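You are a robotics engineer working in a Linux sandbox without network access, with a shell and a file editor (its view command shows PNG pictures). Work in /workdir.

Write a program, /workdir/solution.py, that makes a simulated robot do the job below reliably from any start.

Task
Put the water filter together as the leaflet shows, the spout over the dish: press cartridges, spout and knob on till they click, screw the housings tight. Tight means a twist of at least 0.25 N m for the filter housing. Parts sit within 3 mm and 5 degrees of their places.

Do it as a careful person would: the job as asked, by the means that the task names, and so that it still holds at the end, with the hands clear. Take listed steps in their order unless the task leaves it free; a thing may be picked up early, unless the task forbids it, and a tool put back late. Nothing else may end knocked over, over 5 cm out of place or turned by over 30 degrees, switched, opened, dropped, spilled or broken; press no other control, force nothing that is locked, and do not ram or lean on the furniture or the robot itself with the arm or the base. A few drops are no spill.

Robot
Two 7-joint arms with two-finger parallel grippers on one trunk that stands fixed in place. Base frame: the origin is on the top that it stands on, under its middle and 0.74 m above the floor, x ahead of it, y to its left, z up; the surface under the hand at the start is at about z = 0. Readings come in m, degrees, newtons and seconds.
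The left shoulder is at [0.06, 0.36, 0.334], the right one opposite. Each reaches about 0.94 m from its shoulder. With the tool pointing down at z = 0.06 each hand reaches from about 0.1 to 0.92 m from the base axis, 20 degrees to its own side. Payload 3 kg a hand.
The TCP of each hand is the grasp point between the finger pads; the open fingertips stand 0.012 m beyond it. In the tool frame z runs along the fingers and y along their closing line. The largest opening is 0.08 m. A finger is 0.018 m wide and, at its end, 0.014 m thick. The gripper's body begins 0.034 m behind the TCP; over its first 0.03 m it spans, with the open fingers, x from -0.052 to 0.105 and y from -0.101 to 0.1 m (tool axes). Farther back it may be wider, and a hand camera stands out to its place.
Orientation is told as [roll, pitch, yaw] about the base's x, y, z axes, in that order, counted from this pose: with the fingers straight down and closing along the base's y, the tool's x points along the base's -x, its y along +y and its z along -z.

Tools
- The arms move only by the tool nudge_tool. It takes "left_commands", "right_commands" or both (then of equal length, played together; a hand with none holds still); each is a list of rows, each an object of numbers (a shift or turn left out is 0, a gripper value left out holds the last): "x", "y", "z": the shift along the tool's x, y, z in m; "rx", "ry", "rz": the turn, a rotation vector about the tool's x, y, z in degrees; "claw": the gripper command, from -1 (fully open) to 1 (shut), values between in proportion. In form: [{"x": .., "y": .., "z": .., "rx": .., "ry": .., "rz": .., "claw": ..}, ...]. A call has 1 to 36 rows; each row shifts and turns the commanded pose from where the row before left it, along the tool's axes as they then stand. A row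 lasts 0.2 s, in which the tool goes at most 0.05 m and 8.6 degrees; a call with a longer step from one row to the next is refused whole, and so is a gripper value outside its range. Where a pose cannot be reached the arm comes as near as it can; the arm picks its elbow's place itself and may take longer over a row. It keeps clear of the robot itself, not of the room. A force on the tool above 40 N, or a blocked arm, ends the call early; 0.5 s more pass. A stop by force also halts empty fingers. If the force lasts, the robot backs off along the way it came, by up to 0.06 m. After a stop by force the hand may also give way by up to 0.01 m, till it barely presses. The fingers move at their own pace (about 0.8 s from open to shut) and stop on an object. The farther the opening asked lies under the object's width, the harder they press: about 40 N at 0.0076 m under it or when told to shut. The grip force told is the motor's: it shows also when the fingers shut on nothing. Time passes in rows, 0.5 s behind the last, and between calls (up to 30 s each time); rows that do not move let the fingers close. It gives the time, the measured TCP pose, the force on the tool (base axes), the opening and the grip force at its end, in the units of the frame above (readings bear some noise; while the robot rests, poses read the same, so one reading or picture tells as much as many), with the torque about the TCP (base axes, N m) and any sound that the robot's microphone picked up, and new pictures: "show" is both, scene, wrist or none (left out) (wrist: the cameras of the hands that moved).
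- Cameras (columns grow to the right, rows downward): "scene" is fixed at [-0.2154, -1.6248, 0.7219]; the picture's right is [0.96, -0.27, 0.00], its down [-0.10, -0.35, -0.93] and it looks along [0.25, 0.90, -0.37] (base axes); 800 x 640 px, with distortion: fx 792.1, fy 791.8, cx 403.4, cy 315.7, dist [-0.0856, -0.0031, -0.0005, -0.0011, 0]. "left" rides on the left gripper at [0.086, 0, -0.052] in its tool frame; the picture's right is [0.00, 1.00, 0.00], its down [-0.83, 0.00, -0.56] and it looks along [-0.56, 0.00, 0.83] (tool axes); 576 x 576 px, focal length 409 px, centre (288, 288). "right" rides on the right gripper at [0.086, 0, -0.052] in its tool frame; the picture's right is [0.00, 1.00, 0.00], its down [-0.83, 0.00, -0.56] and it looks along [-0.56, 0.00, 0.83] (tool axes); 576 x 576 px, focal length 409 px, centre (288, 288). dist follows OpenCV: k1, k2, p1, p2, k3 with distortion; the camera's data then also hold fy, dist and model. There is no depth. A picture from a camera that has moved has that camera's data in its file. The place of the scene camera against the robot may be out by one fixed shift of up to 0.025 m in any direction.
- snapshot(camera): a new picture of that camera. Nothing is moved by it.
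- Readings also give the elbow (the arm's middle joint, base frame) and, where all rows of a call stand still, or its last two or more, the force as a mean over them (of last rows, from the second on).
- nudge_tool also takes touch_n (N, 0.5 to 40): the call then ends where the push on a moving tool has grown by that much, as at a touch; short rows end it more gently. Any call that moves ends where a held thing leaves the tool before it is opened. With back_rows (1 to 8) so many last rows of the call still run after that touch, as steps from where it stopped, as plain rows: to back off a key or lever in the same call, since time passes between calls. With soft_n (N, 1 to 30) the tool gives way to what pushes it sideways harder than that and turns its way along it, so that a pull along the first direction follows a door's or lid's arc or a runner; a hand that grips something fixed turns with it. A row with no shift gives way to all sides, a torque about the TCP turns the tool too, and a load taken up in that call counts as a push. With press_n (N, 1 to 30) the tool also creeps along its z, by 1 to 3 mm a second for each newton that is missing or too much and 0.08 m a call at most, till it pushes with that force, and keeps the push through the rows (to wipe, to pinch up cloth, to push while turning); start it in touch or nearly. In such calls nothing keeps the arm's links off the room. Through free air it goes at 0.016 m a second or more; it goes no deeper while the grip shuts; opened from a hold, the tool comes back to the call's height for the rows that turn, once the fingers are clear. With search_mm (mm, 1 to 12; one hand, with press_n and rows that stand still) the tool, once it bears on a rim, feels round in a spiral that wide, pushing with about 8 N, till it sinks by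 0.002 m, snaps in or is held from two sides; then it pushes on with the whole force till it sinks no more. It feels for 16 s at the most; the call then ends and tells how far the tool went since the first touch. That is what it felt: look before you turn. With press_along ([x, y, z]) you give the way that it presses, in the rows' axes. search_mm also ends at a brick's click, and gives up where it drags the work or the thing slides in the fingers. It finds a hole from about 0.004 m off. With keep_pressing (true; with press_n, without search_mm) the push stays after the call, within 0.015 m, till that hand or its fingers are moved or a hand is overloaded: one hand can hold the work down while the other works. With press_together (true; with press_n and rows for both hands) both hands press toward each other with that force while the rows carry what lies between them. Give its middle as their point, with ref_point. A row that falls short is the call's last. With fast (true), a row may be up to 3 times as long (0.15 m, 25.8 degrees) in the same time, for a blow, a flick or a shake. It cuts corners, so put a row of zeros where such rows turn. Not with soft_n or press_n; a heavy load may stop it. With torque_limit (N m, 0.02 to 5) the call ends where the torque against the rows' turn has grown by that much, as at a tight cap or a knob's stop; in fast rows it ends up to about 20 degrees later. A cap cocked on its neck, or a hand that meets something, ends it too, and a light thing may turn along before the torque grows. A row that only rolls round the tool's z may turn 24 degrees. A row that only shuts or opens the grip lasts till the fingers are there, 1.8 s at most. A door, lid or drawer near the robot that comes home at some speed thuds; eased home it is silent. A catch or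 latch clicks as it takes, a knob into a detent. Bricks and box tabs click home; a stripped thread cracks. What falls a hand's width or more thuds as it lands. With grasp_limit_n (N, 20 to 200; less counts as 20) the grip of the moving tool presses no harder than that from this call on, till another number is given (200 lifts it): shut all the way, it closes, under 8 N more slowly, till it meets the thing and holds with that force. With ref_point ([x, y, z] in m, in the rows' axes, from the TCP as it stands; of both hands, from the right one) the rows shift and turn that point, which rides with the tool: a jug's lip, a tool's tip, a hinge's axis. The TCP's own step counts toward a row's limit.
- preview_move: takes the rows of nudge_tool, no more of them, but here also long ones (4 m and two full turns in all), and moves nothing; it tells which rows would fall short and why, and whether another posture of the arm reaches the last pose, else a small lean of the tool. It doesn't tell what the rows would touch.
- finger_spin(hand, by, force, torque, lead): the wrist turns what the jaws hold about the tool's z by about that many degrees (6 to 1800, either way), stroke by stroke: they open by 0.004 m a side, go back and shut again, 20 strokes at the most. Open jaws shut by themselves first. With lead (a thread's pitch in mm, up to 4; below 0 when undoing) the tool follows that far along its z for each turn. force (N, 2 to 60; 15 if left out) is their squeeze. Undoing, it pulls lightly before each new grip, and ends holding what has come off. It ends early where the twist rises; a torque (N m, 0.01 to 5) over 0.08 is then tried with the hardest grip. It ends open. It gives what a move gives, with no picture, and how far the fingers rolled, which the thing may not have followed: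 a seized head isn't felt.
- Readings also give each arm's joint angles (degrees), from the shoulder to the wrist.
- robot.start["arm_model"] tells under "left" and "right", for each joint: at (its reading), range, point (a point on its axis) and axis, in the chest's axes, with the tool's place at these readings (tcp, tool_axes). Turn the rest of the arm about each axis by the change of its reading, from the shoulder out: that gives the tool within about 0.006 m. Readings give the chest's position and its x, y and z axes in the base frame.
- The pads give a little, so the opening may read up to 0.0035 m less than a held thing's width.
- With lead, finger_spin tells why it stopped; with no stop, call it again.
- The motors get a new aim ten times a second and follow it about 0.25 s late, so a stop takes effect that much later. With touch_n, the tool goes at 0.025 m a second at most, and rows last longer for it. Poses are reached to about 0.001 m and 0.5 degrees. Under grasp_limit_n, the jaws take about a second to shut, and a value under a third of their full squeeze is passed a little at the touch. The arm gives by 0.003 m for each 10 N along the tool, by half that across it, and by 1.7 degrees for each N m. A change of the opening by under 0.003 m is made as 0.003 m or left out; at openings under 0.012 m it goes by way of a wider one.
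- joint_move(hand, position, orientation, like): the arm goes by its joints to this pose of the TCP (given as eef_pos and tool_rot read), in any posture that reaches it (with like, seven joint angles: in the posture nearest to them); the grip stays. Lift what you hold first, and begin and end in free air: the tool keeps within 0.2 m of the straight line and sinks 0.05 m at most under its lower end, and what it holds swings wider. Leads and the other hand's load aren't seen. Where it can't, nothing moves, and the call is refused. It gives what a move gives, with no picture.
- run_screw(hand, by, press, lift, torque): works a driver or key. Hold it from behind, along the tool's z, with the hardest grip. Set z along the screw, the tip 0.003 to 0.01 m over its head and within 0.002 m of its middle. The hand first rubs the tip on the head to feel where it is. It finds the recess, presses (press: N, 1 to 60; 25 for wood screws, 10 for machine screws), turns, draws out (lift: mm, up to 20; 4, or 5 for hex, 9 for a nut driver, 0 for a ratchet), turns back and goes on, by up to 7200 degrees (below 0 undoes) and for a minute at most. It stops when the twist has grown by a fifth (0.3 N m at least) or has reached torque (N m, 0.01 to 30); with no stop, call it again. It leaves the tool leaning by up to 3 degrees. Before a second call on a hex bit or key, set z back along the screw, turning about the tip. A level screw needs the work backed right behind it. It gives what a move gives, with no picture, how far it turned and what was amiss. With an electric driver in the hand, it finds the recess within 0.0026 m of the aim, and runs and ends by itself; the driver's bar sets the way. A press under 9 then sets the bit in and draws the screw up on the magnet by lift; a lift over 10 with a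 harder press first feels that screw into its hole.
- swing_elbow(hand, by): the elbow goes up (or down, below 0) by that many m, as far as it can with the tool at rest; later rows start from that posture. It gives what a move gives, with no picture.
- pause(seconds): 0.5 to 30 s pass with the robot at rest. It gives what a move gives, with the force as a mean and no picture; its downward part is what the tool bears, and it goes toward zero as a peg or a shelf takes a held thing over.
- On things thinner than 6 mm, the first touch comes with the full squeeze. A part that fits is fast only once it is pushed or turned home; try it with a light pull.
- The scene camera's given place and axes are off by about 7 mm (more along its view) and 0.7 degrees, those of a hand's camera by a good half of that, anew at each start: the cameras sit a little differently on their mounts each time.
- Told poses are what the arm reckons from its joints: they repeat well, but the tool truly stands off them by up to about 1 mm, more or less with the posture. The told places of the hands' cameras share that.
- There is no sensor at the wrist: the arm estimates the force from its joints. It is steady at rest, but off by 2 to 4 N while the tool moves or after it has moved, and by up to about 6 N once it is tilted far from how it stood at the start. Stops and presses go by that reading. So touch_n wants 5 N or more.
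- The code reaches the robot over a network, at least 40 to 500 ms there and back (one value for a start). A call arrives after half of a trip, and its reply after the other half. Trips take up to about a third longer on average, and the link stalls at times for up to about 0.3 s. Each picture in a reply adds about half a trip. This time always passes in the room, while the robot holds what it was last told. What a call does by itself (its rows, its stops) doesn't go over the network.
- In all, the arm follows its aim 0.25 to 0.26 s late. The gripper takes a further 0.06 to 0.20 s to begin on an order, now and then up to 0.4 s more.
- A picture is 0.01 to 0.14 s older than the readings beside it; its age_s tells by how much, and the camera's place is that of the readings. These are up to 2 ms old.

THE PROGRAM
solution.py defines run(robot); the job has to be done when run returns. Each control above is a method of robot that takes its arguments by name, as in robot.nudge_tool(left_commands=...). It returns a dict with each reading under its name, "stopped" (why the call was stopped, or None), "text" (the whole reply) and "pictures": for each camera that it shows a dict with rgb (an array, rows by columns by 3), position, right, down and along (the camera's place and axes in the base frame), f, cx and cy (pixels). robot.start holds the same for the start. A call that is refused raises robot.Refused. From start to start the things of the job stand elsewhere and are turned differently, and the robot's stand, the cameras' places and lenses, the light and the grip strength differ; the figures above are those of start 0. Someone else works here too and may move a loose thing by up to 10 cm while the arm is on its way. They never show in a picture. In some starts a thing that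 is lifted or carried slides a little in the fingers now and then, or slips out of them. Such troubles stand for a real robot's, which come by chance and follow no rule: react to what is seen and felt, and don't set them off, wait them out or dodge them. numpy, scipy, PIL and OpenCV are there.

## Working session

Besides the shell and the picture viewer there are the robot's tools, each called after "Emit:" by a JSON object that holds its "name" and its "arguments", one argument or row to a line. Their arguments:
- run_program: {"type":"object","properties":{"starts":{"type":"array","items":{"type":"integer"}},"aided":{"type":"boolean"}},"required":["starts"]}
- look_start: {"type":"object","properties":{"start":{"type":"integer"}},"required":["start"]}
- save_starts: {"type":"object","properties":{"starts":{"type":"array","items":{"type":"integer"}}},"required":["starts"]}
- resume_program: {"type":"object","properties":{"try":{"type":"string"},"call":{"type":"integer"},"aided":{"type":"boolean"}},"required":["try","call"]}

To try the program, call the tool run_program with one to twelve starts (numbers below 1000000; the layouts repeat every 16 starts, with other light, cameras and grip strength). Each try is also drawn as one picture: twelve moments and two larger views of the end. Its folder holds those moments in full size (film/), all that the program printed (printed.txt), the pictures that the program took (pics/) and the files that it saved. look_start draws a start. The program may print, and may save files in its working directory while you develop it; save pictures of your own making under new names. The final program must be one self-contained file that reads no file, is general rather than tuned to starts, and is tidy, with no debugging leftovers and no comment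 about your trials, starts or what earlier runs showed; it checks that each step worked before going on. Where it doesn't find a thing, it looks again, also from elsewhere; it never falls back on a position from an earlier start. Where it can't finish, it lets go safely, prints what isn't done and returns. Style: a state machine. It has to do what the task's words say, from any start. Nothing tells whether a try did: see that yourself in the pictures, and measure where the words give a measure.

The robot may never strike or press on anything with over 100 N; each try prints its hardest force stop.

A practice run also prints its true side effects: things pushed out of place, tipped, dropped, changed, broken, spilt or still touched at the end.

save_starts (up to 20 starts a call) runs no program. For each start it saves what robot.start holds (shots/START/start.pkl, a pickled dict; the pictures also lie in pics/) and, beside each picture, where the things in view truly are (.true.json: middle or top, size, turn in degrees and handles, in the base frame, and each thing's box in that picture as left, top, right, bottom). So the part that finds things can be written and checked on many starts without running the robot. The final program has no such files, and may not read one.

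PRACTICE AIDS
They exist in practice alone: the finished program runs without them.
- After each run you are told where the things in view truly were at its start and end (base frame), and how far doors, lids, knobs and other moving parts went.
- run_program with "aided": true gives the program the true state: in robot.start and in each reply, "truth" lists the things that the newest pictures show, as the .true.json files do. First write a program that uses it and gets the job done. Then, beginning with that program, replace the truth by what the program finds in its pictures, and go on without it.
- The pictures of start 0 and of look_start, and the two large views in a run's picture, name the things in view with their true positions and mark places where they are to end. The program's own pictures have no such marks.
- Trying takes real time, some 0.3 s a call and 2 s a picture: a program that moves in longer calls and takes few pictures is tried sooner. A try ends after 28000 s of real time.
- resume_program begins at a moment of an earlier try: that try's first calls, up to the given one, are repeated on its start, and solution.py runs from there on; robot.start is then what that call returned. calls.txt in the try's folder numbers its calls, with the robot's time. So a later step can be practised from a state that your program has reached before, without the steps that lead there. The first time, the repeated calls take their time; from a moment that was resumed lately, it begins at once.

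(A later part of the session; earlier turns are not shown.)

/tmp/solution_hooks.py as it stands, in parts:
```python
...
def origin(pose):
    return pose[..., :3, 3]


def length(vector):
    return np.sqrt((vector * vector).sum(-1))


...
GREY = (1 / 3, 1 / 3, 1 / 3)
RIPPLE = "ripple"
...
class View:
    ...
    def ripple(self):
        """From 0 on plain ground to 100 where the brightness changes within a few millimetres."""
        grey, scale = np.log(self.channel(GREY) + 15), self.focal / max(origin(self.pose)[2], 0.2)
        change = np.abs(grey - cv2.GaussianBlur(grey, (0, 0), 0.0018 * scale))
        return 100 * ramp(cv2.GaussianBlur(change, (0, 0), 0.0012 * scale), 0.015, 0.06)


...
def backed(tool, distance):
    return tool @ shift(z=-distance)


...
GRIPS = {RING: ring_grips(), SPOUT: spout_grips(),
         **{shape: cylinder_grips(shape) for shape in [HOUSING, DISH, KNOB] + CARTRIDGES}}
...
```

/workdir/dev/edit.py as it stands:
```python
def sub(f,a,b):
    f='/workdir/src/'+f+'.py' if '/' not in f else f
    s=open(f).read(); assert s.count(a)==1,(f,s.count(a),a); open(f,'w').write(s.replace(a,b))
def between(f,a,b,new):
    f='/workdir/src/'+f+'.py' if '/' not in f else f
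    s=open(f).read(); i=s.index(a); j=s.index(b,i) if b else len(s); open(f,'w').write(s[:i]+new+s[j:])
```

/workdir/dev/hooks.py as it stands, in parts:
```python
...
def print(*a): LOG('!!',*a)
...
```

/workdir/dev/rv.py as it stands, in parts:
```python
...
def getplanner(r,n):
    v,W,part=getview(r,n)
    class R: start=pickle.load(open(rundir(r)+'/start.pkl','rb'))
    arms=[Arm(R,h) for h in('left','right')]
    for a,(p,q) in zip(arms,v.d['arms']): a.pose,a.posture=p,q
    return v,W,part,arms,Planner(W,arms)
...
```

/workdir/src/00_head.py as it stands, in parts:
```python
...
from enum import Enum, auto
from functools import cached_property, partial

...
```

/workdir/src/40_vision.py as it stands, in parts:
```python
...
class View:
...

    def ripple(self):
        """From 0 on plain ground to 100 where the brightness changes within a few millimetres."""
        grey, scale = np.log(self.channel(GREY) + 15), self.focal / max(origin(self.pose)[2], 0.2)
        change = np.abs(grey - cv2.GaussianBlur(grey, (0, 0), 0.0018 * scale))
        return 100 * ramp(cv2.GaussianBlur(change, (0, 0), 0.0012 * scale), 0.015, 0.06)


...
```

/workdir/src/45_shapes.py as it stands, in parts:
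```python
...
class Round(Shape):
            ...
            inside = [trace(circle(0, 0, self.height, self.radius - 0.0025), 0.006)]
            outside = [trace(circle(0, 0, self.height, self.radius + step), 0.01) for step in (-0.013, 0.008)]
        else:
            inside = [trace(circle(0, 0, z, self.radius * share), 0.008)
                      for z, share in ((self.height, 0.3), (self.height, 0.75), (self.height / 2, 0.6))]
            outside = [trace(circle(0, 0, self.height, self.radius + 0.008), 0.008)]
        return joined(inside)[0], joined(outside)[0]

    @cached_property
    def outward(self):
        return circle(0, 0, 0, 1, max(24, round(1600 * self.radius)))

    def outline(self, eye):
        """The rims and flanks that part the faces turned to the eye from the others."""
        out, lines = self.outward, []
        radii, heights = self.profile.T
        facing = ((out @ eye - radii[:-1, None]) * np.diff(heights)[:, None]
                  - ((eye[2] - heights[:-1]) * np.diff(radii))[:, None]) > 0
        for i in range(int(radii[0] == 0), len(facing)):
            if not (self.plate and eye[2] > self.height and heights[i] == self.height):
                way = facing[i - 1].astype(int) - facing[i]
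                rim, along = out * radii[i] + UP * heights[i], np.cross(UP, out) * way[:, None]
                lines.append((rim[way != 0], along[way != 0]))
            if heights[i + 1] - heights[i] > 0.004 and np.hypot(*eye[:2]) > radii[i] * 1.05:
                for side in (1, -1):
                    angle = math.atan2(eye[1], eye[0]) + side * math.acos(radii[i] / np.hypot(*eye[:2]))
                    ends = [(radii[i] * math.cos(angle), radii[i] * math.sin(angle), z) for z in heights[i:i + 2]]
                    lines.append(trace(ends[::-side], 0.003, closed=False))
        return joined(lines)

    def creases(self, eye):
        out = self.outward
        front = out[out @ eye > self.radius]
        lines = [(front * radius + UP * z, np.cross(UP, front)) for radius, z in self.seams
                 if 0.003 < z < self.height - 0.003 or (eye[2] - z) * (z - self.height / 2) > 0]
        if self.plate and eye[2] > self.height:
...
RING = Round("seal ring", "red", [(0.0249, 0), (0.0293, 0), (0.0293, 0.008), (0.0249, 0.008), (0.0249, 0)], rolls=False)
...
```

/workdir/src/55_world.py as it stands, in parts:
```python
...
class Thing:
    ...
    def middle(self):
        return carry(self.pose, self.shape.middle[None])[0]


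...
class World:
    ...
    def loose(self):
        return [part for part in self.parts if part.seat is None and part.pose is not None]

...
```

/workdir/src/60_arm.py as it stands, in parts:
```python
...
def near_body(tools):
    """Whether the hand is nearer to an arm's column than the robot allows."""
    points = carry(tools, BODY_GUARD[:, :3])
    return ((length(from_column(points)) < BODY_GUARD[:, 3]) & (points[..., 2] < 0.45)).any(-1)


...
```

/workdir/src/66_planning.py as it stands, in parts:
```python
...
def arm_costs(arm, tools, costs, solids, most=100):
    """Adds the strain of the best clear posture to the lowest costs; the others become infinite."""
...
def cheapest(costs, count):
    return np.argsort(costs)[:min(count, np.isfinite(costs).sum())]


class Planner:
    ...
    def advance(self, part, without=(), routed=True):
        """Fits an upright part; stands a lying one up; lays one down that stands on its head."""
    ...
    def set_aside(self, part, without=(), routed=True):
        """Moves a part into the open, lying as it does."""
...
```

```bash
cd /workdir && cat dev/lib.py dev/evalvis.py dev/rv.py dev/hooks.py dev/build.sh dev/ev.sh dev/psall.sh; tail -5 runs/060_start257/log.txt; cat runs/060_start257/printed.txt | tail -5; ls runs/060_start257 runs/060_start257/pics | head -40
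```

```text
import sys,glob,os
sys.path.insert(0,'/workdir/dev')
from data import *
for f in sorted(glob.glob('/workdir/src/*.py')): exec(compile(open(f).read().replace('        part.put(found)\n','        self.debug=[(best,found)]; part.put(found)\n'),f,'exec'))
def tool_of(st,h): return make_pose(st[h+'_eef_pos'],Rotation.from_euler('xyz',st[h+'_tool_rot'],degrees=True).as_matrix())@TOOL_DOWN
def views_of(shots,cams=None):
    cams=cams or {'left':Camera(),'right':Camera()}; out=[]
    for sh in shots:
        h,p=next(iter(sh['pictures'].items())); v=View(p,cams[h],tool_of(sh['state'],h),sh['state'][h+'_width']); v.hand=h; out.append(v)
    return out,cams
def crop(v,c,half,scale,pts=(),cols=((0,0,255),(0,255,255),(0,255,0),(255,0,255))):
    u=v.project(np.array([c],float))[0]; M=np.array([[-scale,0,(u[0]+half)*scale],[0,-scale,(u[1]+half)*scale]])
    im=cv2.warpAffine(v.rgb[...,::-1].copy(),M,(int(2*half*scale),)*2,flags=cv2.INTER_CUBIC)
    for P,col in zip(pts,cols):
        if len(P):
            for q in v.project(P)@M[:,:2].T+M[:,2]:
                if np.abs(q).max()<1e4: cv2.circle(im,tuple(np.round(q*16).astype(int)),10,col,-1,cv2.LINE_AA,4)
    return im
def tile(ims,cols,out='/workdir/v/a.png'):
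    H=max(a.shape[0] for a in ims);W=max(a.shape[1] for a in ims); o=np.zeros((H*((len(ims)+cols-1)//cols),W*cols,3),np.uint8)
    for i,a in enumerate(ims):
        if a.ndim==2: a=cv2.cvtColor(np.clip(a*255,0,255).astype(np.uint8),cv2.COLOR_GRAY2BGR)
        o[i//cols*H:i//cols*H+a.shape[0],i%cols*W:i%cols*W+a.shape[1]]=a
    cv2.imwrite(out,o)
def calibrated(s):
    import pickle
    cal=pickle.load(open('/workdir/dev/cal.pkl','rb'))
    shots,start,truth=survey(s); views,cams=views_of(shots)
    for h in cams: cams[h].error=cal[s][1][h]; cams[h].calibrated=True
    return views,cal[s][0],truth,start,shots
def wire(v,solids,im=None,col=(0,255,255)):
    im=v.rgb[...,::-1].copy() if im is None else im
    for s in solids:
        if (carry(invert(v.pose),s.corners)[:,2]>0.01).all():
            cv2.polylines(im,[cv2.convexHull(np.round(v.project(s.corners)).astype(np.int32))],True,col,1,cv2.LINE_AA)
    return im
import sys; sys.path.insert(0,'/workdir/dev')
from lib import *
import time,pickle
NAME={'housing':'filter housing','white cartridge':'sediment cartridge','black cartridge':'carbon cartridge','green cartridge':'mineral cartridge','dish':'drip dish','knob':'tap knob'}
out={}
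for s in map(int,sys.argv[1:]):
    views,B,truth,start,shots=calibrated(s)
    t0=time.time(); W=World(); W.base.put(B); W.search(views); t1=time.time()
    line_=[]
    for th in W.things[1:]:
        n=th.shape.name
        if th.pose is None: line_.append(f'{n} LOST'); continue
        pose,sup=W.settle(th,th.pose,views); th.put(pose)
        T=[t for t in truth if t['name']==NAME.get(n,n)]
        e=min((th.middle-np.array(t['centre']) for t in T),key=length)*1000
        ev=W.orient(th,views) if th in W.parts else 1
        line_.append(f"{n[:2]} {length(e[:2]):.1f}"+(f"/{e[2]:.0f}" if abs(e[2])>0.9 else '')+f" {sup*100:.0f}"+(f' e{ev:.1f}' if ev!=1 else ''))
    line_=[l for l in line_ if not (l.startswith('se ') and float(l.split()[1].split('/')[0])<2.5 and '/' not in l)]
    print(s,'%.0fs'%(t1-t0),'|'.join(line_),flush=True)
    pickle.dump([th.pose for th in W.things],open(f'/workdir/dev/world{s}.pkl','wb'))
import sys; sys.path.insert(0,'/workdir/dev')
from lib import *
import pickle
def rundir(r): return sorted(glob.glob(f'/workdir/runs/{r}*'),key=len)[0]
def getview(r,n):
    d=pickle.load(open(rundir(r)+'/view%03d.pkl'%n,'rb')); p=dict(d['pic']); p['rgb']=cv2.imdecode(p['rgb'],cv2.IMREAD_COLOR)
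    c=Camera(); c.error=d['error']; c.calibrated=True; v=View(p,c,d['tool'],d['width']); v.d=d
    W=World()
    for t,P,k in zip(W.things,d['things'],d['seats']): t.put(P); t.seat=None if k is None else W.seats[k]
    part=None if d['part'] is None else W.things[d['part']]
    if d['hold'] is not None: part.put(d['tool']@invert(d['hold']))
    return v,W,part
def getplanner(r,n):
    v,W,part=getview(r,n)
    class R: start=pickle.load(open(rundir(r)+'/start.pkl','rb'))
    arms=[Arm(R,h) for h in('left','right')]
    for a,(p,q) in zip(arms,v.d['arms']): a.pose,a.posture=p,q
    return v,W,part,arms,Planner(W,arms)
def dots(v,shape,pose,solids,im,col=(0,255,255)):
    for q in visible_outline(v,shape,pose,solids)[1]: cv2.circle(im,tuple(np.round(q*16).astype(int)),12,col,-1,cv2.LINE_AA,4)
if __name__=='__main__':
    ims=[]
    for a in sys.argv[2:]:
        r,n=a.split(':') if ':' in a else (sys.argv[1],a); v,W,part=getview(r,int(n)); im=v.rgb[...,::-1].copy()
        if part is not None and part.pose is not None: dots(v,part.shape,part.pose,W.solids(part),im)
        im=cv2.flip(im,-1) if 0 else im; cv2.putText(im,n+' '+v.d['state'],(5,20),0,0.7,(0,0,255),2); ims.append(im)
    tile(ims,3 if len(ims)!=4 else 2)
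# ---- development hooks ----
import pickle, time, traceback, builtins
_log=open('log.txt','w'); _J={'n':0,'clock':0,'calls':0,'truth':None,'state':''}
def LOG(*a): _log.write(' '.join(str(x) for x in a)+'\n'); _log.flush()
def mm(v): return '('+' '.join('%.1f'%x for x in np.ravel(v)*1000)+')'
np.set_printoptions(suppress=True)
MOST_SETBACKS=20
def print(*a): LOG('!!',*a)
_read=Arm.read
def read(self,reply):
    _J['clock']=reply.get('clock',0); t=reply.get('text','')
    if reply.get('stopped') and 'as much as was asked' not in reply['stopped']: LOG('   stopped:',reply['stopped'][:160])
    if 'heard' in t: LOG('   '+t[t.index('heard'):].split('\n')[0][:80])
    _J['last']=reply
    return _read(self,reply)
Arm.read=read
def look(self):
    r=self.robot.snapshot(camera=self.hand); p=r['pictures'][self.hand]; v=View(p,self.camera,self.pose,self.width); v.n=_J['n']=_J['n']+1
    job=_J['job']; T=r.get('truth'); _J['truth']=T['things'] if isinstance(T,dict) else T
    pickle.dump(dict(pic={**p,'rgb':cv2.imencode('.png',np.asarray(p['rgb'],np.uint8))[1]},hand=self.hand,tool=self.pose,width=self.width,error=self.camera.error,state=_J['state'],
        things=[t.pose for t in job.world.things],seats=[None if t.seat is None else job.world.seats.index(t.seat) for t in job.world.things],hold=job.hold,place=job.place,
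        part=job.plan and job.world.things.index(job.plan.part),truth=_J['truth'],arms=[(a.pose,a.posture) for a in job.arms]),open('view%03d.pkl'%v.n,'wb'))
    return v
Arm.look=look
_fit=fit
def fit(shape,pose,views,solids,freedom,frame=None,search=0.006):
    out,sup=_fit(shape,pose,views,solids,freedom,frame,search)
    if _J['state']=='align':
        F=np.eye(4) if frame is None else frame; c=lambda P: carry(P,shape.middle[None])[0]; tr=''
        if _J['truth'] and shape is not BASE:
            t=min(_J['truth'],key=lambda t: length(np.array(t['centre'])-c(out))); tr='truth-fit '+mm(np.array(t['centre'])-c(out))
        if shape is not BASE or sup<0.6 or length(c(out)-c(pose))>0.0008: LOG('   v%s fit %s d%s rot%s sup %.2f'%(views[0].n if views else '-',shape.name[:5],mm((c(out)-c(pose))@F[:3,:3]),np.degrees(Rotation.from_matrix(F[:3,:3].T@out[:3,:3]@pose[:3,:3].T@F[:3,:3]).as_rotvec()).round().astype(int),sup),tr)
    return out,sup
def _wrap(cls,name,after):
    f=getattr(cls,name)
    def g(self,*a,**k):
        r=f(self,*a,**k); after(self,r,*a,**k); return r
    setattr(cls,name,g)
_wrap(Arm,'feel',lambda s,r,pose,*a,**k: LOG('   feel off',mm(origin(s.pose)-origin(pose))) if _J['state']!='approach' and not (_J['state'] in('fit','set_down') and pose[2,3]-_J['job'].goal[2,3]>0.015) or r>0.002 else None)
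_wrap(Arm,'press',lambda s,r,f,**k: LOG('   press',f,k or '','h %.1f'%(1000*_J['job'].height()),_J['last']['text'].partition('since the first')[2].split('\n')[0] if k else ''))
_wrap(Arm,"grip",lambda s,r,w,*a: LOG('   width %.4f'%s.width) if w==0 else None)
_wrap(Arm,'hop',lambda s,r,q: LOG('   hop err' if np.abs(s.posture-q).max()<0.1 else '!! hop off',np.degrees(np.abs(s.posture-q)).max().round()))
_hop=Arm.hop
def _h(s,q):
    try: _hop(s,q)
    except s.robot.Refused: LOG('   hop refused',s.hand,np.degrees(s.posture).round(),np.degrees(q).round(),origin(s.pose).round(2),origin(s.chain.tool(q)).round(2)); raise
Arm.hop=_h
_wrap(World,'orient',lambda s,r,p,v: LOG('   orient %s %.2f'%(p.shape.name[:5],r)) if p.shape not in(RING,SPOUT) and r<1 and (len(v)==1 or abs(r)<1) else None)
_wrap(Arm,'twist',lambda s,r,*a: LOG('   screwed',a,r,'h %.1f'%(1000*_J['job'].height()),[l for l in _J['last']['text'].split('\n') if 'roll' in l or 'twist' in l][:1]))
def _settled(s,r,thing,pose,views,state='check'):
    if _J['state']!=state: return
    c=lambda P: carry(P,thing.shape.middle[None])[0]; tr=''
    if _J['truth']: tr='truth-fit '+mm(min((np.array(t['centre'])-c(r[0]) for t in _J['truth']),key=length))
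    LOG('   v%d %s d%s turn %.0f sup %.2f'%(views[0].n,state[:5],mm(c(r[0])-c(pose)),np.degrees(np.arccos(np.clip(r[0][:3,2]@pose[:3,2],-1,1))),r[1]),tr)
def _seatfit(s,r,thing,pose,views,freedom=None,*a,**k):
    if freedom is ON_A_SEAT and (_J['state'] in('check','review') and thing.shape is not SPOUT or r[1]>0.55):
        LOG('   v%d seatfit %s %s d%s turn %.1f s %.2f'%(views[0].n if views else 0,_J['state'],thing.shape.name[:5],mm(origin(r[0])-origin(pose)),np.degrees(length(turn_between(pose,r[0]))),r[1]))
_wrap(World,'fit',_seatfit)
_wrap(World,'settle',_settled); _wrap(World,'refit',lambda *a: _settled(*a,'approach'))
def _plan(s,p):
    if p is None: return LOG('NO PLAN')
    d='%s %s at %s'%(p.arm.hand,p.part.shape.name,p.part.middle.round(3))
    if isinstance(p,Tamp): LOG('PLAN %.0fs tamp'%_J['clock'],d)
    elif isinstance(p,Push): LOG('PLAN %.0fs push'%_J['clock'],d,p.offset.round(3),p.tool[:3,2].round(2))
    else: LOG('PLAN %.0fs'%_J['clock'],d,'grip z%.0f tilt %.0f'%(p.grip.tool[2,3]*1000,math.degrees(math.acos(np.clip(-p.grip.tool[2,2],-1,1)))),'-> seat' if p.target.seat else '-> up' if upright(p.target.places[0]) else '-> lie')
_wrap(Planner,'next_plan',_plan)
def _surveyed(s,r):
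    LOG('SURVEYED',[x.shape.name[:5] for x in s.world.seats[3:6]],'missing',[t.shape.name for t in s.world.things if t.pose is None],'base',None if s.world.base.pose is None else mm(origin(s.world.base.pose)),[mm(origin(a.camera.error)) for a in s.arms])
_wrap(Job,'survey',_surveyed)
def _sb(s,r,trouble,state):
    if not isinstance(trouble,(str,Halt,s.robot.Refused)): LOG(traceback.format_exc()); builtins.print('ERROR',repr(trouble)[:100]); s.setbacks+=10
    if s.arm and _J['state']!='check': LOG('   (v%d in %s)'%(s.arm.look().n,_J['state']))
_wrap(Job,'setback',_sb)
def in_reach(self,poses,*onward):
    marks=np.unique(np.linspace(0,len(poses)-1,24).round().astype(int)); P=np.array([*poses[marks],*onward])
    t=self.robot.preview_move(**{f"{self.hand}_commands":self.rows(P)})['text']
    if 'every row is in reach' in t: return True
    _J['pv']=_J.get('pv',0)+1; pickle.dump((self.hand,self.posture,P,t),open('preview%d.pkl'%_J['pv'],'wb'))
    LOG('   preview',_J['pv'],'of',len(P),t[:230].replace('\n',' ')); return False
Arm.in_reach=in_reach
for _s in State:
    if _s is not State.END:
        def _mk(name,f):
            def g(self):
                _J['state']=name
                if name in('recover','look_again','leave','survey'): LOG(name.upper())
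                return f(self)
            return g
        setattr(Job,_s.name.lower(),_mk(_s.name.lower(),getattr(Job,_s.name.lower())))
def run(robot):
    _J['job']=job=Job(robot); t=time.time(); pickle.dump({k:v for k,v in robot.start.items() if k!='pictures'},open('start.pkl','wb'))
    try: job.run()
    except Exception: LOG(traceback.format_exc()); builtins.print('CRASH',traceback.format_exc()[-300:])
    builtins.print('setbacks',job.setbacks,'open',len(job.world.open_seats()))
    LOG('END clock %.0f real %.0f'%(_J['clock'],time.time()-t))
#!/bin/bash
# build.sh [final | extra dev files...]
cd /workdir; python3 - "$@" <<'P'
import glob,sys
parts=[open(f).read().rstrip('\n')+'\n' for f in sorted(glob.glob('src/*.py'))]
if 'final' not in sys.argv: parts+=[open(f).read() for f in ['dev/hooks.py']+sys.argv[1:]]
open('solution.py','w').write('\n\n'.join(parts))
P
python3 -m py_compile solution.py
cd /workdir
(OMP_NUM_THREADS=1 python3 dev/evalvis.py 16 17 18 19 20 21 22 23 > /tmp/a.txt 2>&1 & OMP_NUM_THREADS=1 python3 dev/evalvis.py 24 25 26 27 28 29 30 31 > /tmp/b.txt 2>&1; wait); cat /tmp/a.txt /tmp/b.txt
bash /workdir/dev/ps.sh ${@:-0 1 2 3 4 5 6 7 8 9 10 11 12 13 14 15} | awk '{printf "%s %s %s ", $1,$2,$3; for(i=4;i<NF;i++) if ($i ~ /push|STUCK|HOME|NO|sp>|~/) printf "%s ",$i; printf "%s; ", $NF}'
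SURVEY
   orient housi 0.64
runs/060_start257:
calls.txt
film
film.png
log.txt
pics
printed.txt
solution.py
start.pkl
view001.pkl
view002.pkl
view003.pkl
view004.pkl
view005.pkl
view006.pkl
view007.pkl
view008.pkl
view009.pkl
view010.pkl
view011.pkl
view012.pkl
view013.pkl
view014.pkl

runs/060_start257/pics:
000_left.json
000_left.png
000_right.json
000_right.png
000_scene.json
000_scene.png
011_left.json
011_left.png
013_left.json
013_left.png
015_left.json
015_left.png
018_left.json
018_left.png
020_left.json
```

```bash
cd /workdir && cat src/62_routes.py src/60_arm.py; sed -n 222,238p src/66_planning.py; free -m; ps aux --sort=-rss | head -5
```

```text
# ---------------------------------------------------------------------------
# Routes: up, round the shoulder and down again, as low as is safe.
# ---------------------------------------------------------------------------
LEVELS = (0.0, 0.16, 0.21, 0.26, 0.33, 0.43)
APPROACH, RETREAT = 0.06, 0.05


@dataclass
class Route:
    """Legs are rows of poses. A posture between two legs is taken by a move of the joints."""
    legs: list
    posture: np.ndarray
    cost: float
    hop: np.ndarray = None


def backed(tool, distance):
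    return tool @ shift(z=-distance)


def raised(pose, level):
    return moved(pose, np.maximum(0.0, level - pose[..., 2, 3:]) * UP)


def in_the_open(pose, level):
    """The pose raised to the level, and drawn away from a shoulder that it is near and from the trunk."""
    wrist = (origin(pose) - 0.1 * pose[..., :3, 2]) * [1, 1, 0]
    away = from_column(wrist)
    aside = np.maximum(0.0, 0.3 - length(away))[..., None] * unit(unit(away) + [0.5, 0, 0])
    forward = np.maximum(0.0, 0.18 - length(wrist + aside))[..., None] * [1, 0, 0]
    return moved(raised(pose, level), aside + 2 * forward)


def heading_and_lean(pose):
    rotation = Rotation.from_matrix((pose @ TOOL_DOWN)[:3, :3])
    heading = 2 * math.atan2(*rotation.as_quat()[2:])
    return heading, (Rotation.from_rotvec(-heading * UP) * rotation).as_rotvec()


def arc(start, end, centre, swing, count):
    """Poses that go round the centre while the tool's heading changes by the swing."""
    share = np.linspace(0, 1, count + 1)[1:]
    first, last = (complex(*(origin(pose) - centre)[:2]) for pose in (start, end))
    radius, angle = abs(first) + share * (abs(last) - abs(first)), np.angle(first) + share * np.angle(last / first)
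    (heading, lean), (_, last_lean) = heading_and_lean(start), heading_and_lean(end)
    leans = Rotation.from_rotvec(lean + share[:, None] * (last_lean - lean)).as_matrix()
    places = shift(centre[0] + radius * np.cos(angle), centre[1] + radius * np.sin(angle),
                   start[2, 3] + share * (end[2, 3] - start[2, 3]))
    return places @ spin(2, heading + share * swing) @ make_pose(np.zeros((count, 3)), leans) @ TOOL_DOWN


def straight(start, end, count):
    return moved(start, np.linspace(0, 1, count + 1)[1:, None] * (origin(end) - origin(start)))


def detours(pose):
    """The shifts that a way from this pose may begin with: none, or out from under the shoulders."""
    if pose[0, 3] > 0.3 or pose[2, 3] > 0.25:
        return [np.zeros(3)]
    ahead = unit([0.4, 0, 0] - origin(pose) * [1, 1, 0])
    return [distance * ahead + rise * UP for distance, rise in ((0, 0), (0.08, 0.015), (0.15, 0.03), (0.1, 0.12))]


def way_up(pose, level, detour):
    """Eleven poses from this one up into the open."""
    corner = moved(pose, detour)
    return np.concatenate([[pose], straight(pose, corner, 3), straight(corner, in_the_open(corner, level), 7)])


def thinned(poses):
    """As few of the poses behind the first as the longest rows allow."""
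    kept = [poses[0]]
    for before, pose, following in zip(poses, poses[1:], poses[2:]):
        bends = length(unit(origin(following) - origin(pose)) - unit(origin(pose) - origin(before))) > 0.3
        if bends or differ(kept[-1], following, 0.046, 8):
            kept.append(pose)
    return polyline(kept + [poses[-1]], 0.047, 8.2)


def follow_clear(arm, posture, paths, balls, solids, margins, wanted=-1.0):
    """Follows each path from the posture.

    Returns the postures and a cost: infinite where the arm leaves its range or comes
    nearer to the solids than the margins, else growing as it comes nearer than is wanted.
    """
    postures = arm.chain.follow(np.broadcast_to(posture, paths.shape[:-3] + (7,)), paths)
    slack = arm.chain.slack(postures).min(-1)
    good = (slack > min(3.0, arm.chain.slack(np.asarray(posture)).min() - 1)) & (postures[..., 3].max(-1) < -0.5)
    good &= ~near_body(paths[:, 2:]).any(-1)
    costs = np.full(len(paths), np.inf)
    if good.any():
        gaps = clearance(solids, carry_balls(paths[good], balls)).min(-1)
        link_gaps = clearance(solids, arm.link_balls(postures[good])).min(-1)
        clear = (gaps > margins) & (link_gaps > np.minimum(link_gaps[:, :1] - 0.005, 0))
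        costs[good] = np.where(clear, 60 * np.maximum(wanted - np.minimum(gaps, link_gaps), 0), np.inf).sum(-1)
    return postures, costs


def find_route(arm, start, posture, entry, end, balls, solids):
    """A way from the start to the entry from which the arm can go on straight to the end, or None."""
    shortest = wrap(heading_and_lean(entry)[0] - heading_and_lean(start)[0])
    first_gap = clearance(solids, carry_balls(start, balls)).min()
    levels = [level for level in LEVELS if level == 0 or level > min(start[2, 3], entry[2, 3])]
    onward = np.concatenate([straight(entry, end, 3), straight(end, backed(end, RETREAT), 2)])
    sidesteps = list(itertools.product(detours(start), detours(entry)))
    swings = shortest, shortest - math.copysign(2 * np.pi, shortest)
    for group, swing in itertools.product(filter(None, (sidesteps[:1], sidesteps[1:])), swings):
        choices = [(level, *pair) for level in levels for pair in group]
        count = 3 + math.ceil(max(abs(swing) / 0.12, length(origin(entry) - origin(start)) / 0.025,
                                  length(turn_between(start, entry)) / 0.1))
        ends = [(way_up(start, level, out), way_up(entry, level, back)) for level, out, back in choices]
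        paths = np.array([[*up[1:], *arc(up[-1], down[-1], arm.chain.shoulder, swing, count), *down[-2::-1], *onward]
                          for up, down in ends])
        margins = np.repeat([min(first_gap, 0) - 0.002, 0.002, 0, -1], [10, count, 10, 5])
        wanted = np.repeat([-1, 0.02, -1], [10, count, 15])
        postures, costs = follow_clear(arm, posture, paths, balls, solids, margins, wanted)
        costs += arm.chain.strain(postures[:, -5:]).max(1) + 0.15 * abs(swing)
        costs += [2 * (level + length(out) + length(back)) for level, out, back in choices]
        best = costs.argmin()
        if np.isfinite(costs[best]):
            return Route([thinned(np.concatenate([[start], paths[best, :-5]]))], postures[best, -3], costs[best])
    return None


def find_hop(arm, start, posture, entry, end, balls, solids):
    """A way that takes the best posture for the end high above the table, or None."""
    first_gap = clearance(solids, carry_balls(start, balls)).min()
    ups = np.stack([way_up(start, level, detour) for level in LEVELS[:-3:-1] for detour in detours(start)])
    rises, blocked = follow_clear(arm, posture, ups[:, 1:], balls, solids, min(first_gap, 0) - 0.002)
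    if blocked.all():
        return None
    up, risen = ups[blocked.argmin()], rises[blocked.argmin(), -1]
    postures = arm.chain.solve(end)
    clear = clearance(solids, arm.link_balls(np.nan_to_num(postures))).min(-1) > 0
    strains = np.where(clear, arm.chain.strain(postures), np.inf)
    best = np.argsort(strains)[:min(12, np.isfinite(strains).sum())]
    for detour in detours(entry) if len(best) else ():
        down = way_up(entry, LEVELS[-1], detour)
        back = np.concatenate([[end, backed(end, RETREAT), end], straight(end, entry, 3), down[1:]])
        margins = np.repeat([-1, 0], [6, 10])
        tops, blocked = follow_clear(arm, postures[best], np.stack([back] * len(best)), balls, solids, margins)
        for i in np.flatnonzero(blocked == 0):
            swing = np.linspace(risen, tops[i, -1], 24)
            tools = arm.chain.tool(swing)
            gaps = clearance(solids, np.concatenate([carry_balls(tools, balls), arm.link_balls(swing)[:, 4:]], 1))
            if gaps.min() > 0.025 and not near_body(tools).any():
                return Route([thinned(up), thinned(down[::-1])], postures[best[i]], strains[best[i]] + 2, tops[i, -1])
    return None
# ---------------------------------------------------------------------------
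# One arm: its body, its readings and its moves.
# ---------------------------------------------------------------------------
class Halt(Exception):
    """A move didn't go as planned; the text tells how."""


# The longest step of a row, with an empty hand and with a part in it.
BRISK, GENTLE = 0.048, 0.024
PALM = np.vstack([
    balls_at((-0.012, 0.012), np.linspace(-0.095, 0.095, 11), -0.042, 0.011),
    balls_at(0, np.linspace(-0.08, 0.08, 5), -0.075, 0.031), balls_at(0, (-0.065, 0.065), -0.128, 0.034),
    [(-0.04, 0, -0.064, 0.022), (0.094, 0, -0.064, 0.026), (0.06, 0, -0.08, 0.015)],
    balls_at(0, 0, (-0.13, -0.17, -0.21, -0.25), 0.05)])
FINGER_BALLS = np.vstack([
    balls_at((-0.008, 0.008), (0.001, 0.013), 0.011, 0.001), balls_at((-0.004, 0.004), (0.005, 0.009), 0.006, 0.005),
    [(0, 0.007, -0.003, 0.009), (0, 0.01, -0.014, 0.01), (0, 0.014, -0.026, 0.013)]])
# The right arm's links; the left arm is its mirror image.
LINK_BALLS = {
    2: np.array([(0, 0, -0.1, 0.065), (0.0825, 0.055, 0, 0.065), (0.0825, -0.055, 0, 0.065)]),
    3: np.array([(-0.0825, 0.09, 0, 0.065)]),
    4: np.array([(0, 0, -0.23, 0.065), (0, 0.05, -0.16, 0.05), (0, 0.08, -0.08, 0.04), (0, 0.07, 0, 0.055)]),
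    5: np.array([(0, 0, 0, 0.058), (0.05, 0.01, 0, 0.055)])}
# How far these points of the hand stay from the middle of an arm's column.
BODY_GUARD = np.vstack([balls_at(0, (-0.055, 0, 0.055), -0.055, 0.157), balls_at(0, 0, (-0.14, -0.2), 0.16),
                        balls_at(0.086, 0, -0.052, 0.118)])


def near_body(tools):
    """Whether the hand is nearer to an arm's column than the robot allows."""
    points = carry(tools, BODY_GUARD[:, :3])
    return ((length(from_column(points)) < BODY_GUARD[:, 3]) & (points[..., 2] < 0.45)).any(-1)


def hand_balls(width):
    finger = FINGER_BALLS + [0, width / 2, 0, 0]
    return np.vstack([finger, finger * [1, -1, 1, 1], PALM])


def tips_height(tools, width):
    balls = carry_balls(tools, hand_balls(width)[:-len(PALM)])
    return (balls[..., 2] - balls[..., 3]).min(-1)


class Arm:
    def __init__(self, robot, hand):
        self.robot, self.hand, self.side = robot, hand, 1 if hand == "left" else -1
        self.chain = Chain(robot.start["arm_model"][hand], np.array(robot.start["chest position"]))
        self.camera, self.clicked, self.stuck = Camera(), False, False
        self.park = shift(0.25, 0.72 * self.side, 0.46) @ turn(2, 50 * self.side) @ TOOL_DOWN
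        self.read(robot.start)

    def read(self, reply):
        rotation = Rotation.from_euler("xyz", reply[f"{self.hand}_tool_rot"], degrees=True).as_matrix()
        self.pose = make_pose(reply[f"{self.hand}_eef_pos"], rotation) @ TOOL_DOWN
        self.posture = self.chain.posture(np.array(reply[f"{self.hand}_joint angles"]))
        self.width = reply[f"{self.hand}_width"]
        heard = reply.get("text", "").partition("heard:")[2].partition("\n")[0]
        if "snap" in heard or "pop" in heard:
            self.clicked = heard.rfind("snap") > heard.rfind("pop")
        return reply

    @property
    def parked(self):
        return length(origin(self.pose) - origin(self.park)) < 0.05

    def easiest(self, pose):
        postures = self.chain.solve(pose)
        return postures[self.chain.strain(postures).argmin()]

    def link_balls(self, postures):
        frames = self.chain.frames(postures)
        return np.concatenate([carry_balls(frames[..., i, :, :], balls * [1, 1 if i % 2 else -self.side, 1, 1])
                               for i, balls in LINK_BALLS.items()], -2)

    def rows(self, poses):
        steps = invert(np.concatenate([self.pose[None], poses[:-1]])) @ poses
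        numbers = np.hstack([origin(steps), np.degrees(turn_between(np.eye(4), steps))])
        return [dict(zip(("x", "y", "z", "rx", "ry", "rz"), row)) for row in numbers.tolist()]

    def nudge(self, rows, **options):
        return self.read(self.robot.nudge_tool(**{f"{self.hand}_commands": rows}, **options))

    def in_reach(self, poses, *onward):
        """Asks the robot whether the arm can follow the poses without meeting its own body."""
        marks = np.unique(np.linspace(0, len(poses) - 1, 24).round().astype(int))
        reply = self.robot.preview_move(**{f"{self.hand}_commands": self.rows(np.array([*poses[marks], *onward]))})
        return "every row is in reach" in reply["text"]

    def travel(self, poses, step=BRISK, exactly=True):
        rows = self.rows(polyline([self.pose, *poses], step, 8.4)) + [{}, {}]
        for first in range(0, len(rows), 36):
            reply = self.nudge(rows[first:first + 36])
            if reply["stopped"]:
                raise Halt(reply["stopped"])
        if exactly and differ(self.pose, poses[-1], 0.012, 3.5):
            raise Halt("the arm fell short")

    def go(self, pose, step=0.03):
        self.travel(line(self.pose, pose, step))

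    def rise(self, height):
        self.go(moved(self.pose, height * UP))

    def follow(self, route, *onward, step=BRISK):
        """Takes the route, after making sure that the arm can go on to the poses behind it."""
        for leg in route.legs:
            last = leg is route.legs[-1]
            if last and route.hop is not None:
                stages = math.ceil(np.abs(route.hop - self.posture).max())
                for posture in np.linspace(self.posture, route.hop, stages + 1)[1:]:
                    self.hop(posture)
            if not self.in_reach(leg, *onward * last):
                raise Halt("the way is out of reach")
            self.travel(leg, step)

    def hop(self, posture):
        """Changes to another posture, high above the table."""
        pose = self.chain.tool(posture)
        angles = Rotation.from_matrix((pose @ TOOL_DOWN)[:3, :3]).as_euler("xyz", degrees=True)
        reply = self.robot.joint_move(hand=self.hand, position=origin(pose).tolist(), orientation=angles.tolist(),
                                      like=self.chain.readings(posture).tolist())
        if self.read(reply)["stopped"]:
            raise Halt(reply["stopped"])

    def feel(self, pose, step=0.01, force=7):
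        """Moves to the pose or until the hand meets something. Returns how far it fell short."""
        step = max(step, length(origin(pose) - origin(self.pose)) / 30)
        self.nudge(self.rows(line(self.pose, pose, step)), touch_n=force)
        return float(length(origin(pose) - origin(self.pose)))

    def press(self, force, **options):
        """Presses straight down, then takes most of the strain off the arm again."""
        self.nudge([{}] * 8, press_n=force, press_along=(-UP @ self.pose[:3, :3]).tolist(), **options)
        if not options:
            self.nudge(self.rows(moved(self.pose, 0.0002 * force * UP)[None]))

    def twist(self, degrees, torque):
        """Turns a housing along its thread. Returns how far, and whether it stopped at that torque."""
        lead = math.copysign(3, degrees)
        text = self.read(self.robot.finger_spin(hand=self.hand, by=degrees, force=15, torque=torque, lead=lead))["text"]
        return float(text.partition("fingers rolled:")[2].split()[0]), "rose to the torque" in text

    def grip(self, width, seconds=0.2):
        """Opens or shuts the fingers, and waits so long."""
        self.nudge([{"claw": float(np.clip(1 - width / 0.04, -1, 1))}] + [{}] * round(seconds / 0.2))

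    def holds(self, width):
        return self.width > 0.002 and abs(self.width - width) < 0.0045

    def look(self):
        picture = self.robot.snapshot(camera=self.hand)["pictures"][self.hand]
        return View(picture, self.camera, self.pose, self.width)
        points = np.stack(grid(np.arange(0.19, 0.62, 0.02), middle[1] + np.arange(-0.42, 0.53, 0.02), [0.015]), -1)
        solids = [solid for solid in solids if solid is not TABLE] + self.world.ghosts(None)
        gaps = clearance(solids, np.insert(points, 3, 0, 1), 0.16)
        reach = length(from_column(points))
        costs = 2 * length(points - part.middle) + length(points - middle) + 25 * np.maximum(room + 0.04 - gaps, 0)
        costs += 8 * np.maximum(points[:, 0] - middle[0] - 0.12, 0)  # From back there a part may roll out of reach.
        costs = np.where((gaps > room) & (reach > 0.32) & (reach < 0.62), costs, np.inf)
        chosen = []
        while len(chosen) < 8 and np.isfinite(costs).any():
            i = costs.argmin()
            chosen.append((points[i] * [1, 1, 0], costs[i]))
            costs[length(points - points[i]) < 0.1] = np.inf
        return chosen

    def on_table(self, part, lies, room, solids):
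        """The target of setting the part down in the open in one of these ways (pose, cost)."""
        spots, places, costs = self.spots(part, room, solids), [], []
               total        used        free      shared  buff/cache   available
Mem:            3984         403        2986          13         860        3581
Swap:              0           0           0
USER       PID %CPU %MEM    VSZ   RSS TTY      STAT START   TIME COMMAND
root         1  0.6  0.3  69012 15660 ?        S<Ll Dec27  10:09 /process_api --firecracker-init --addr 0.0.0.0:2024 --max-ws-buffer-size 32768 --block-local-connections --log-vsock-port 5002 --control-vsock-port 5001 --listen-vsock-port 2024 --tcp-readiness-only --auth-required
agent    21410  0.0  0.1   7112  4212 ?        R    01:07   0:00 ps aux --sort=-rss
agent      445  0.0  0.0   6196  3656 ?        Ss   Dec27   0:01 bash /dev/fd/3
```

```bash
cd /workdir && cp -r src keep/src_060 && grep -n "balanced" src/*.py dev/*.py | cut -c1-150 | head -20; cat dev/edit.py; grep -n "mix" src/45_shapes.py | cut -c1-160
```

```text
src/40_vision.py:66:    def balanced(self):
src/40_vision.py:76:            self.channels[mix] = self.ripple() if mix is RIPPLE else self.balanced @ np.float32(mix)
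src/50_finding.py:19:    red, green, blue = np.moveaxis(view.balanced / (view.channel(GREY)[..., None] + 10), -1, 0)
src/55_world.py:89:    return np.stack([sample(view.balanced[..., i], view.project(points)) for i in range(3)], -1)
def sub(f,a,b):
    f='/workdir/src/'+f+'.py' if '/' not in f else f
    s=open(f).read(); assert s.count(a)==1,(f,s.count(a),a); open(f,'w').write(s.replace(a,b))
def between(f,a,b,new):
    f='/workdir/src/'+f+'.py' if '/' not in f else f
    s=open(f).read(); i=s.index(a); j=s.index(b,i) if b else len(s); open(f,'w').write(s[:i]+new+s[j:])
28:        self.mix, self.signed, self.shiny = MIXES[cue], cue not in ("busy", "white"), False
```

```bash
cd /workdir && python3 - <<'E'
import sys; sys.path.insert(0,'dev')
from edit import *
between('40_vision','    @cached_property\n    def balanced','    def ripple(self):','''    @cached_property
    def cast(self):
        """The picture's colour cast, judged by its nearly grey pixels."""
        pixels = self.rgb[::6, ::6].reshape(-1, 3).astype(np.float32) + 1
        grey = pixels[(pixels.min(1) > 0.72 * pixels.max(1)) & (pixels.max(1) < 245) & (pixels.min(1) > 25)]
        return np.median(grey / grey.mean(1, keepdims=True), 0) if len(grey) > 50 else np.ones(3, np.float32)

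    @lru_cache(maxsize=1)
    def balanced(self):
        """The picture, a little smoothed, with the cast taken out."""
        return cv2.GaussianBlur(self.rgb / self.cast, (0, 0), 0.7)

    def channel(self, mix):
        """The picture as one number a pixel. To save memory, only the grey one and the latest other one are kept."""
        if mix not in self.channels:
            image = self.ripple() if mix is RIPPLE else self.balanced() @ np.float32(mix)
            self.channels = {key: kept for key, kept in self.channels.items() if GREY in (key, mix)} | {mix: image}
        return self.channels[mix]

''')
sub('00_head','cached_property, partial','cached_property, lru_cache, partial')
sub('50_finding','view.balanced /','view.balanced() /')
sub('55_world','view.balanced[..., i]','view.balanced()[..., i]')
E
grep -n -A4 "^MIXES" src/45_shapes.py; OMP_NUM_THREADS=1 python3 dev/mem.py 060_start257 14
```

```text
11:MIXES = {**COLOURS, "white": GREY, "black": tuple(-share for share in GREY), "busy": GREY}
12-
13-
14-def rectangle(x, y, z, half_x, half_y):
15-    return [(x + i * half_x, y + j * half_y, z) for i, j in ((-1, -1), (1, -1), (1, 1), (-1, 1))]
start 87.334912
views 116.011008 113.084
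base 175.751168 177.112 0.6361591815948486
look_for_fixture leaflet rss 215 peak 220 t 1.8 [0.67  0.041 0.133]
look_for_fixture spout rest rss 208 peak 220 t 0.3 [ 0.342 -0.31   0.014]
look_for seal ring rss 211 peak 220 t 0.3 [0.157 0.012 0.004]
look_for seal ring rss 212 peak 220 t 0.3 [0.293 0.124 0.004]
look_for seal ring rss 212 peak 220 t 0.2 [0.121 0.113 0.004]
look_on_seats housing rss 212 peak 220 t 0.2 None
look_for housing rss 219 peak 220 t 1.0 [0.408 0.318 0.028]
look_on_seats housing rss 219 peak 220 t 0.2 None
look_for housing rss 211 peak 220 t 0.5 [0.231 0.337 0.028]
look_on_seats housing rss 211 peak 220 t 0.2 None
look_for housing rss 231 peak 225 t 4.8 [0.54  0.434 0.028]
look_on_seats knob rss 231 peak 225 t 0.0 None
look_for knob rss 211 peak 225 t 0.6 [0.274 0.018 0.013]
look_on_seats white cartridge rss 211 peak 225 t 1.0 None
look_for white cartridge rss 229 peak 225 t 4.4 [0.363 0.442 0.017]
look_on_seats black cartridge rss 211 peak 225 t 0.9 None
look_for black cartridge rss 208 peak 225 t 0.8 [0.533 0.186 0.017]
look_on_seats green cartridge rss 208 peak 225 t 0.9 None
look_for green cartridge rss 221 peak 225 t 0.7 [0.513 0.118 0.017]
look_on_seats dish rss 223 peak 225 t 0.2 None
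look_for dish rss 218 peak 225 t 1.1 [ 0.188 -0.242  0.01 ]
look_on_seats spout rss 218 peak 225 t 1.6 None
look_for spout rss 214 peak 248 t 14.7 [ 0.444 -0.26   0.015]
after del 212.537344
plan 212.885504 247.548 0.16353082656860352
```

```bash
cd /workdir && cat runs/060_start256/log.txt | cut -c1-170 | head -60; ls runs/060_start256 | tail -3; cat src/30_solids.py | sed -n 60,96p; grep -n "def from_column" -A8 src/*.py
```

```text
SURVEY
   hop err 4.0
   hop err 0.0
   hop err 2.0
   hop err 0.0
   hop err 2.0
   hop err 1.0
   hop err 0.0
SURVEYED ['white', 'black', 'green'] missing [] base (360.1 -119.6 -0.0) ['(-0.2 0.4 4.9)', '(-2.3 -2.9 1.8)']
PLAN 151s left seal ring at [ 0.211 -0.297  0.004] grip z18 tilt 12 -> seat
   v21 appro d(0.0 0.0 0.0) turn 0 sup 0.00 truth-fit (-77.5 45.4 -0.0)
!! Setback: the seal ring isn't where it was
   (v22 in approach)
LOOK_AGAIN
   hop err 1.0
   hop err 0.0
   hop err 4.0
PLAN 194s left seal ring at [ 0.103 -0.149  0.004] grip z16 tilt 0 -> seat
   hop err 0.0
   hop err 2.0
   v27 appro d(0.0 0.6 0.0) turn 0 sup 0.94 truth-fit (0.8 -0.3 -0.0)
   width 0.0054
   v28 fit seal  d(-1.1 0.6 -0.6) rot[0 0 0] sup 0.98 truth-fit (-1.0 0.9 0.0)
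   feel off (-0.1 -0.5 -0.6)
   v29 check d(0.4 -0.7 0.0) turn 0 sup 0.92 truth-fit (-0.6 0.3 0.0)
PLAN 229s right seal ring at [ 0.191 -0.5    0.004] grip z17 tilt 40 -> up
   v30 appro d(0.7 0.5 0.0) turn 0 sup 0.90 truth-fit (-0.0 -0.7 -0.0)
   width 0.0045
   v31 fit seal  d(3.0 0.5 -0.8) rot[ 0 -1  0] sup 1.00 truth-fit (-0.2 -0.1 -1.8)
   feel off (0.2 -0.5 8.2)
   v32 check d(-0.5 0.2 0.0) turn 0 sup 0.99 truth-fit (-0.5 -0.6 -0.0)
PLAN 273s right seal ring at [ 0.429 -0.539  0.004] grip z16 tilt 0 -> seat
   v33 appro d(0.2 -0.3 0.0) turn 0 sup 1.00 truth-fit (-0.7 -0.3 -0.0)
   width 0.0054
   v34 fit seal  d(-0.8 0.8 0.6) rot[ 0 -1  0] sup 0.98 truth-fit (-0.7 -0.8 0.3)
   feel off (0.1 0.2 0.8)
   v35 check d(0.7 -0.0 0.0) turn 0 sup 0.95 truth-fit (-0.7 -0.4 0.0)
NO PLAN
NO PLAN
!! Setback: there is no way to the seal ring
   (v36 in choose)
SURVEY
SURVEYED ['white', 'black', 'green'] missing [] base (360.1 -119.6 -0.0) ['(-0.2 0.4 4.9)', '(-2.3 -2.9 1.8)']
NO PLAN
NO PLAN
!! Setback: there is no way to the seal ring
   (v55 in choose)
SURVEY
   v56 seatfit survey white d(1.3 -0.7 -4.8) turn 0.6 s 0.55
   v56 seatfit survey dish d(0.2 1.1 -2.7) turn 0.7 s 0.56
SURVEYED ['white', 'black', 'green'] missing [] base (360.1 -119.6 -0.0) ['(-0.2 0.4 4.9)', '(-2.3 -2.9 1.8)']
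NO PLAN
NO PLAN
!! Setback: there is no way to the seal ring
   (v74 in choose)
SURVEY
   v75 seatfit survey dish d(-0.2 0.3 -4.4) turn 0.6 s 0.55
SURVEYED ['white', 'black', 'green'] missing [] base (360.1 -119.6 -0.0) ['(-0.2 0.4 4.9)', '(-2.3 -2.9 1.8)']
NO PLAN
NO PLAN
view091.pkl
view092.pkl
view093.pkl
    return gaps.reshape(balls.shape[:-1])


def balls_at(xs, ys, zs, radius):
    return np.stack(grid(np.atleast_1d(xs), np.atleast_1d(ys), np.atleast_1d(zs), [radius]), -1)


def carry_balls(pose, balls):
    centres = carry(pose, balls[:, :3])
    return np.concatenate([centres, np.broadcast_to(balls[:, 3:], centres.shape[:-1] + (1,))], -1)


FINGER = np.array([(x, y, z) for x in (-0.009, 0.009)
                   for y, z in ((0, 0.012), (0.014, 0.012), (0.015, -0.004), (0.027, -0.034), (0, -0.034))])


def fingers(width):
    """Both fingers as solids in the tool frame."""
    return [Solid((FINGER + [0, width / 2, 0]) * [1, side, 1]) for side in (1, -1)]


def arm_column(x, y):
    """The part of an arm that stays in place, from its foot to its shoulder."""
    return [box((x - 0.16, x + 0.01), (y - 0.1, y + 0.1), (0, 0.015)), post(x, y, 0, 0.14, 0.075),
            box((x - 0.15, x), (y - 0.08, y + 0.08), (0, 0.1)), post(x, y, 0.14, 0.22, 0.062),
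            post(x, y, 0.22, 0.40, 0.1), rod((x, y, 0.32), (x + 0.04, 0.65 * y, 0.32), 0.075)]


def from_column(points):
    """The level way from the nearer arm's column to the points."""
    return points * [1, 1, 0] - [COLUMN_X, 0, 0] - np.copysign([0, COLUMN_Y, 0], points)


COLUMN_X, COLUMN_Y = 0.06, 0.36
TABLE = box((-1, 2), (-2, 2), (-1, 0))
TRUNK = [post(0, 0, 0, 0.04, 0.054), box((-0.11, 0.035), (-0.035, 0.035), (0.03, 0.125)),
         rod((-0.02, 0, 0.1), (-0.18, 0, 0.8), 0.04), *arm_column(COLUMN_X, COLUMN_Y), *arm_column(COLUMN_X, -COLUMN_Y)]
src/30_solids.py:88:def from_column(points):
src/30_solids.py-89-    """The level way from the nearer arm's column to the points."""
src/30_solids.py-90-    return points * [1, 1, 0] - [COLUMN_X, 0, 0] - np.copysign([0, COLUMN_Y, 0], points)
src/30_solids.py-91-
src/30_solids.py-92-
src/30_solids.py-93-COLUMN_X, COLUMN_Y = 0.06, 0.36
src/30_solids.py-94-TABLE = box((-1, 2), (-2, 2), (-1, 0))
src/30_solids.py-95-TRUNK = [post(0, 0, 0, 0.04, 0.054), box((-0.11, 0.035), (-0.035, 0.035), (0.03, 0.125)),
src/30_solids.py-96-         rod((-0.02, 0, 0.1), (-0.18, 0, 0.8), 0.04), *arm_column(COLUMN_X, COLUMN_Y), *arm_column(COLUMN_X, -COLUMN_Y)]
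```

```bash
cd /workdir && cat > /tmp/t.py <<'E'
import sys; sys.path.insert(0,'/workdir/dev')
from rv import *
v,W,part,arms,P=getplanner('060_start256',36)
for t in W.things: print(t.shape.name,None if t.pose is None else t.middle.round(3),t.seat is not None)
ring=[p for p in W.loose() if p.shape is RING][0]
solids=P.solids(ring)
picks=P.picks(ring,GRIPS[RING],solids)
print(len(picks[0]) if picks else None)
idx,tools,op,costs=picks
for a in arms:
    reach=length(origin(backed(tools,0.207))-a.chain.shoulder)
    c=arm_costs(a,tools,costs,solids,250)
    print(a.hand,'near_body ok',(~near_body(tools)).sum(),'reach ok',((reach>0.18)&(reach<0.8)).sum(),'finite',np.isfinite(c).sum())
    for k in cheapest(c,8): print('  ',idx[k],GRIPS[RING][idx[k]].fits,c[k].round(2),tools[k,:3,2].round(2))
print(P.advance(ring),P.set_aside(ring))
E
python3 /tmp/t.py
```

```text
base [ 0.36  -0.12   0.026] False
leaflet [ 0.619 -0.109  0.133] False
spout rest [ 0.35  -0.4    0.014] False
seal ring [ 0.368 -0.15   0.034] True
seal ring [ 0.133 -0.252  0.004] False
seal ring [0.368 0.02  0.034] True
housing [0.505 0.274 0.028] False
housing [0.142 0.055 0.028] False
housing [0.082 0.22  0.028] False
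knob [ 0.267 -0.135  0.013] False
white cartridge [0.462 0.128 0.017] False
black cartridge [0.325 0.126 0.017] False
green cartridge [0.327 0.322 0.017] False
dish [ 0.303 -0.499  0.01 ] False
spout [ 0.419 -0.09   0.075] False
24
left near_body ok 0 reach ok 24 finite 0
right near_body ok 0 reach ok 24 finite 0
None None
```

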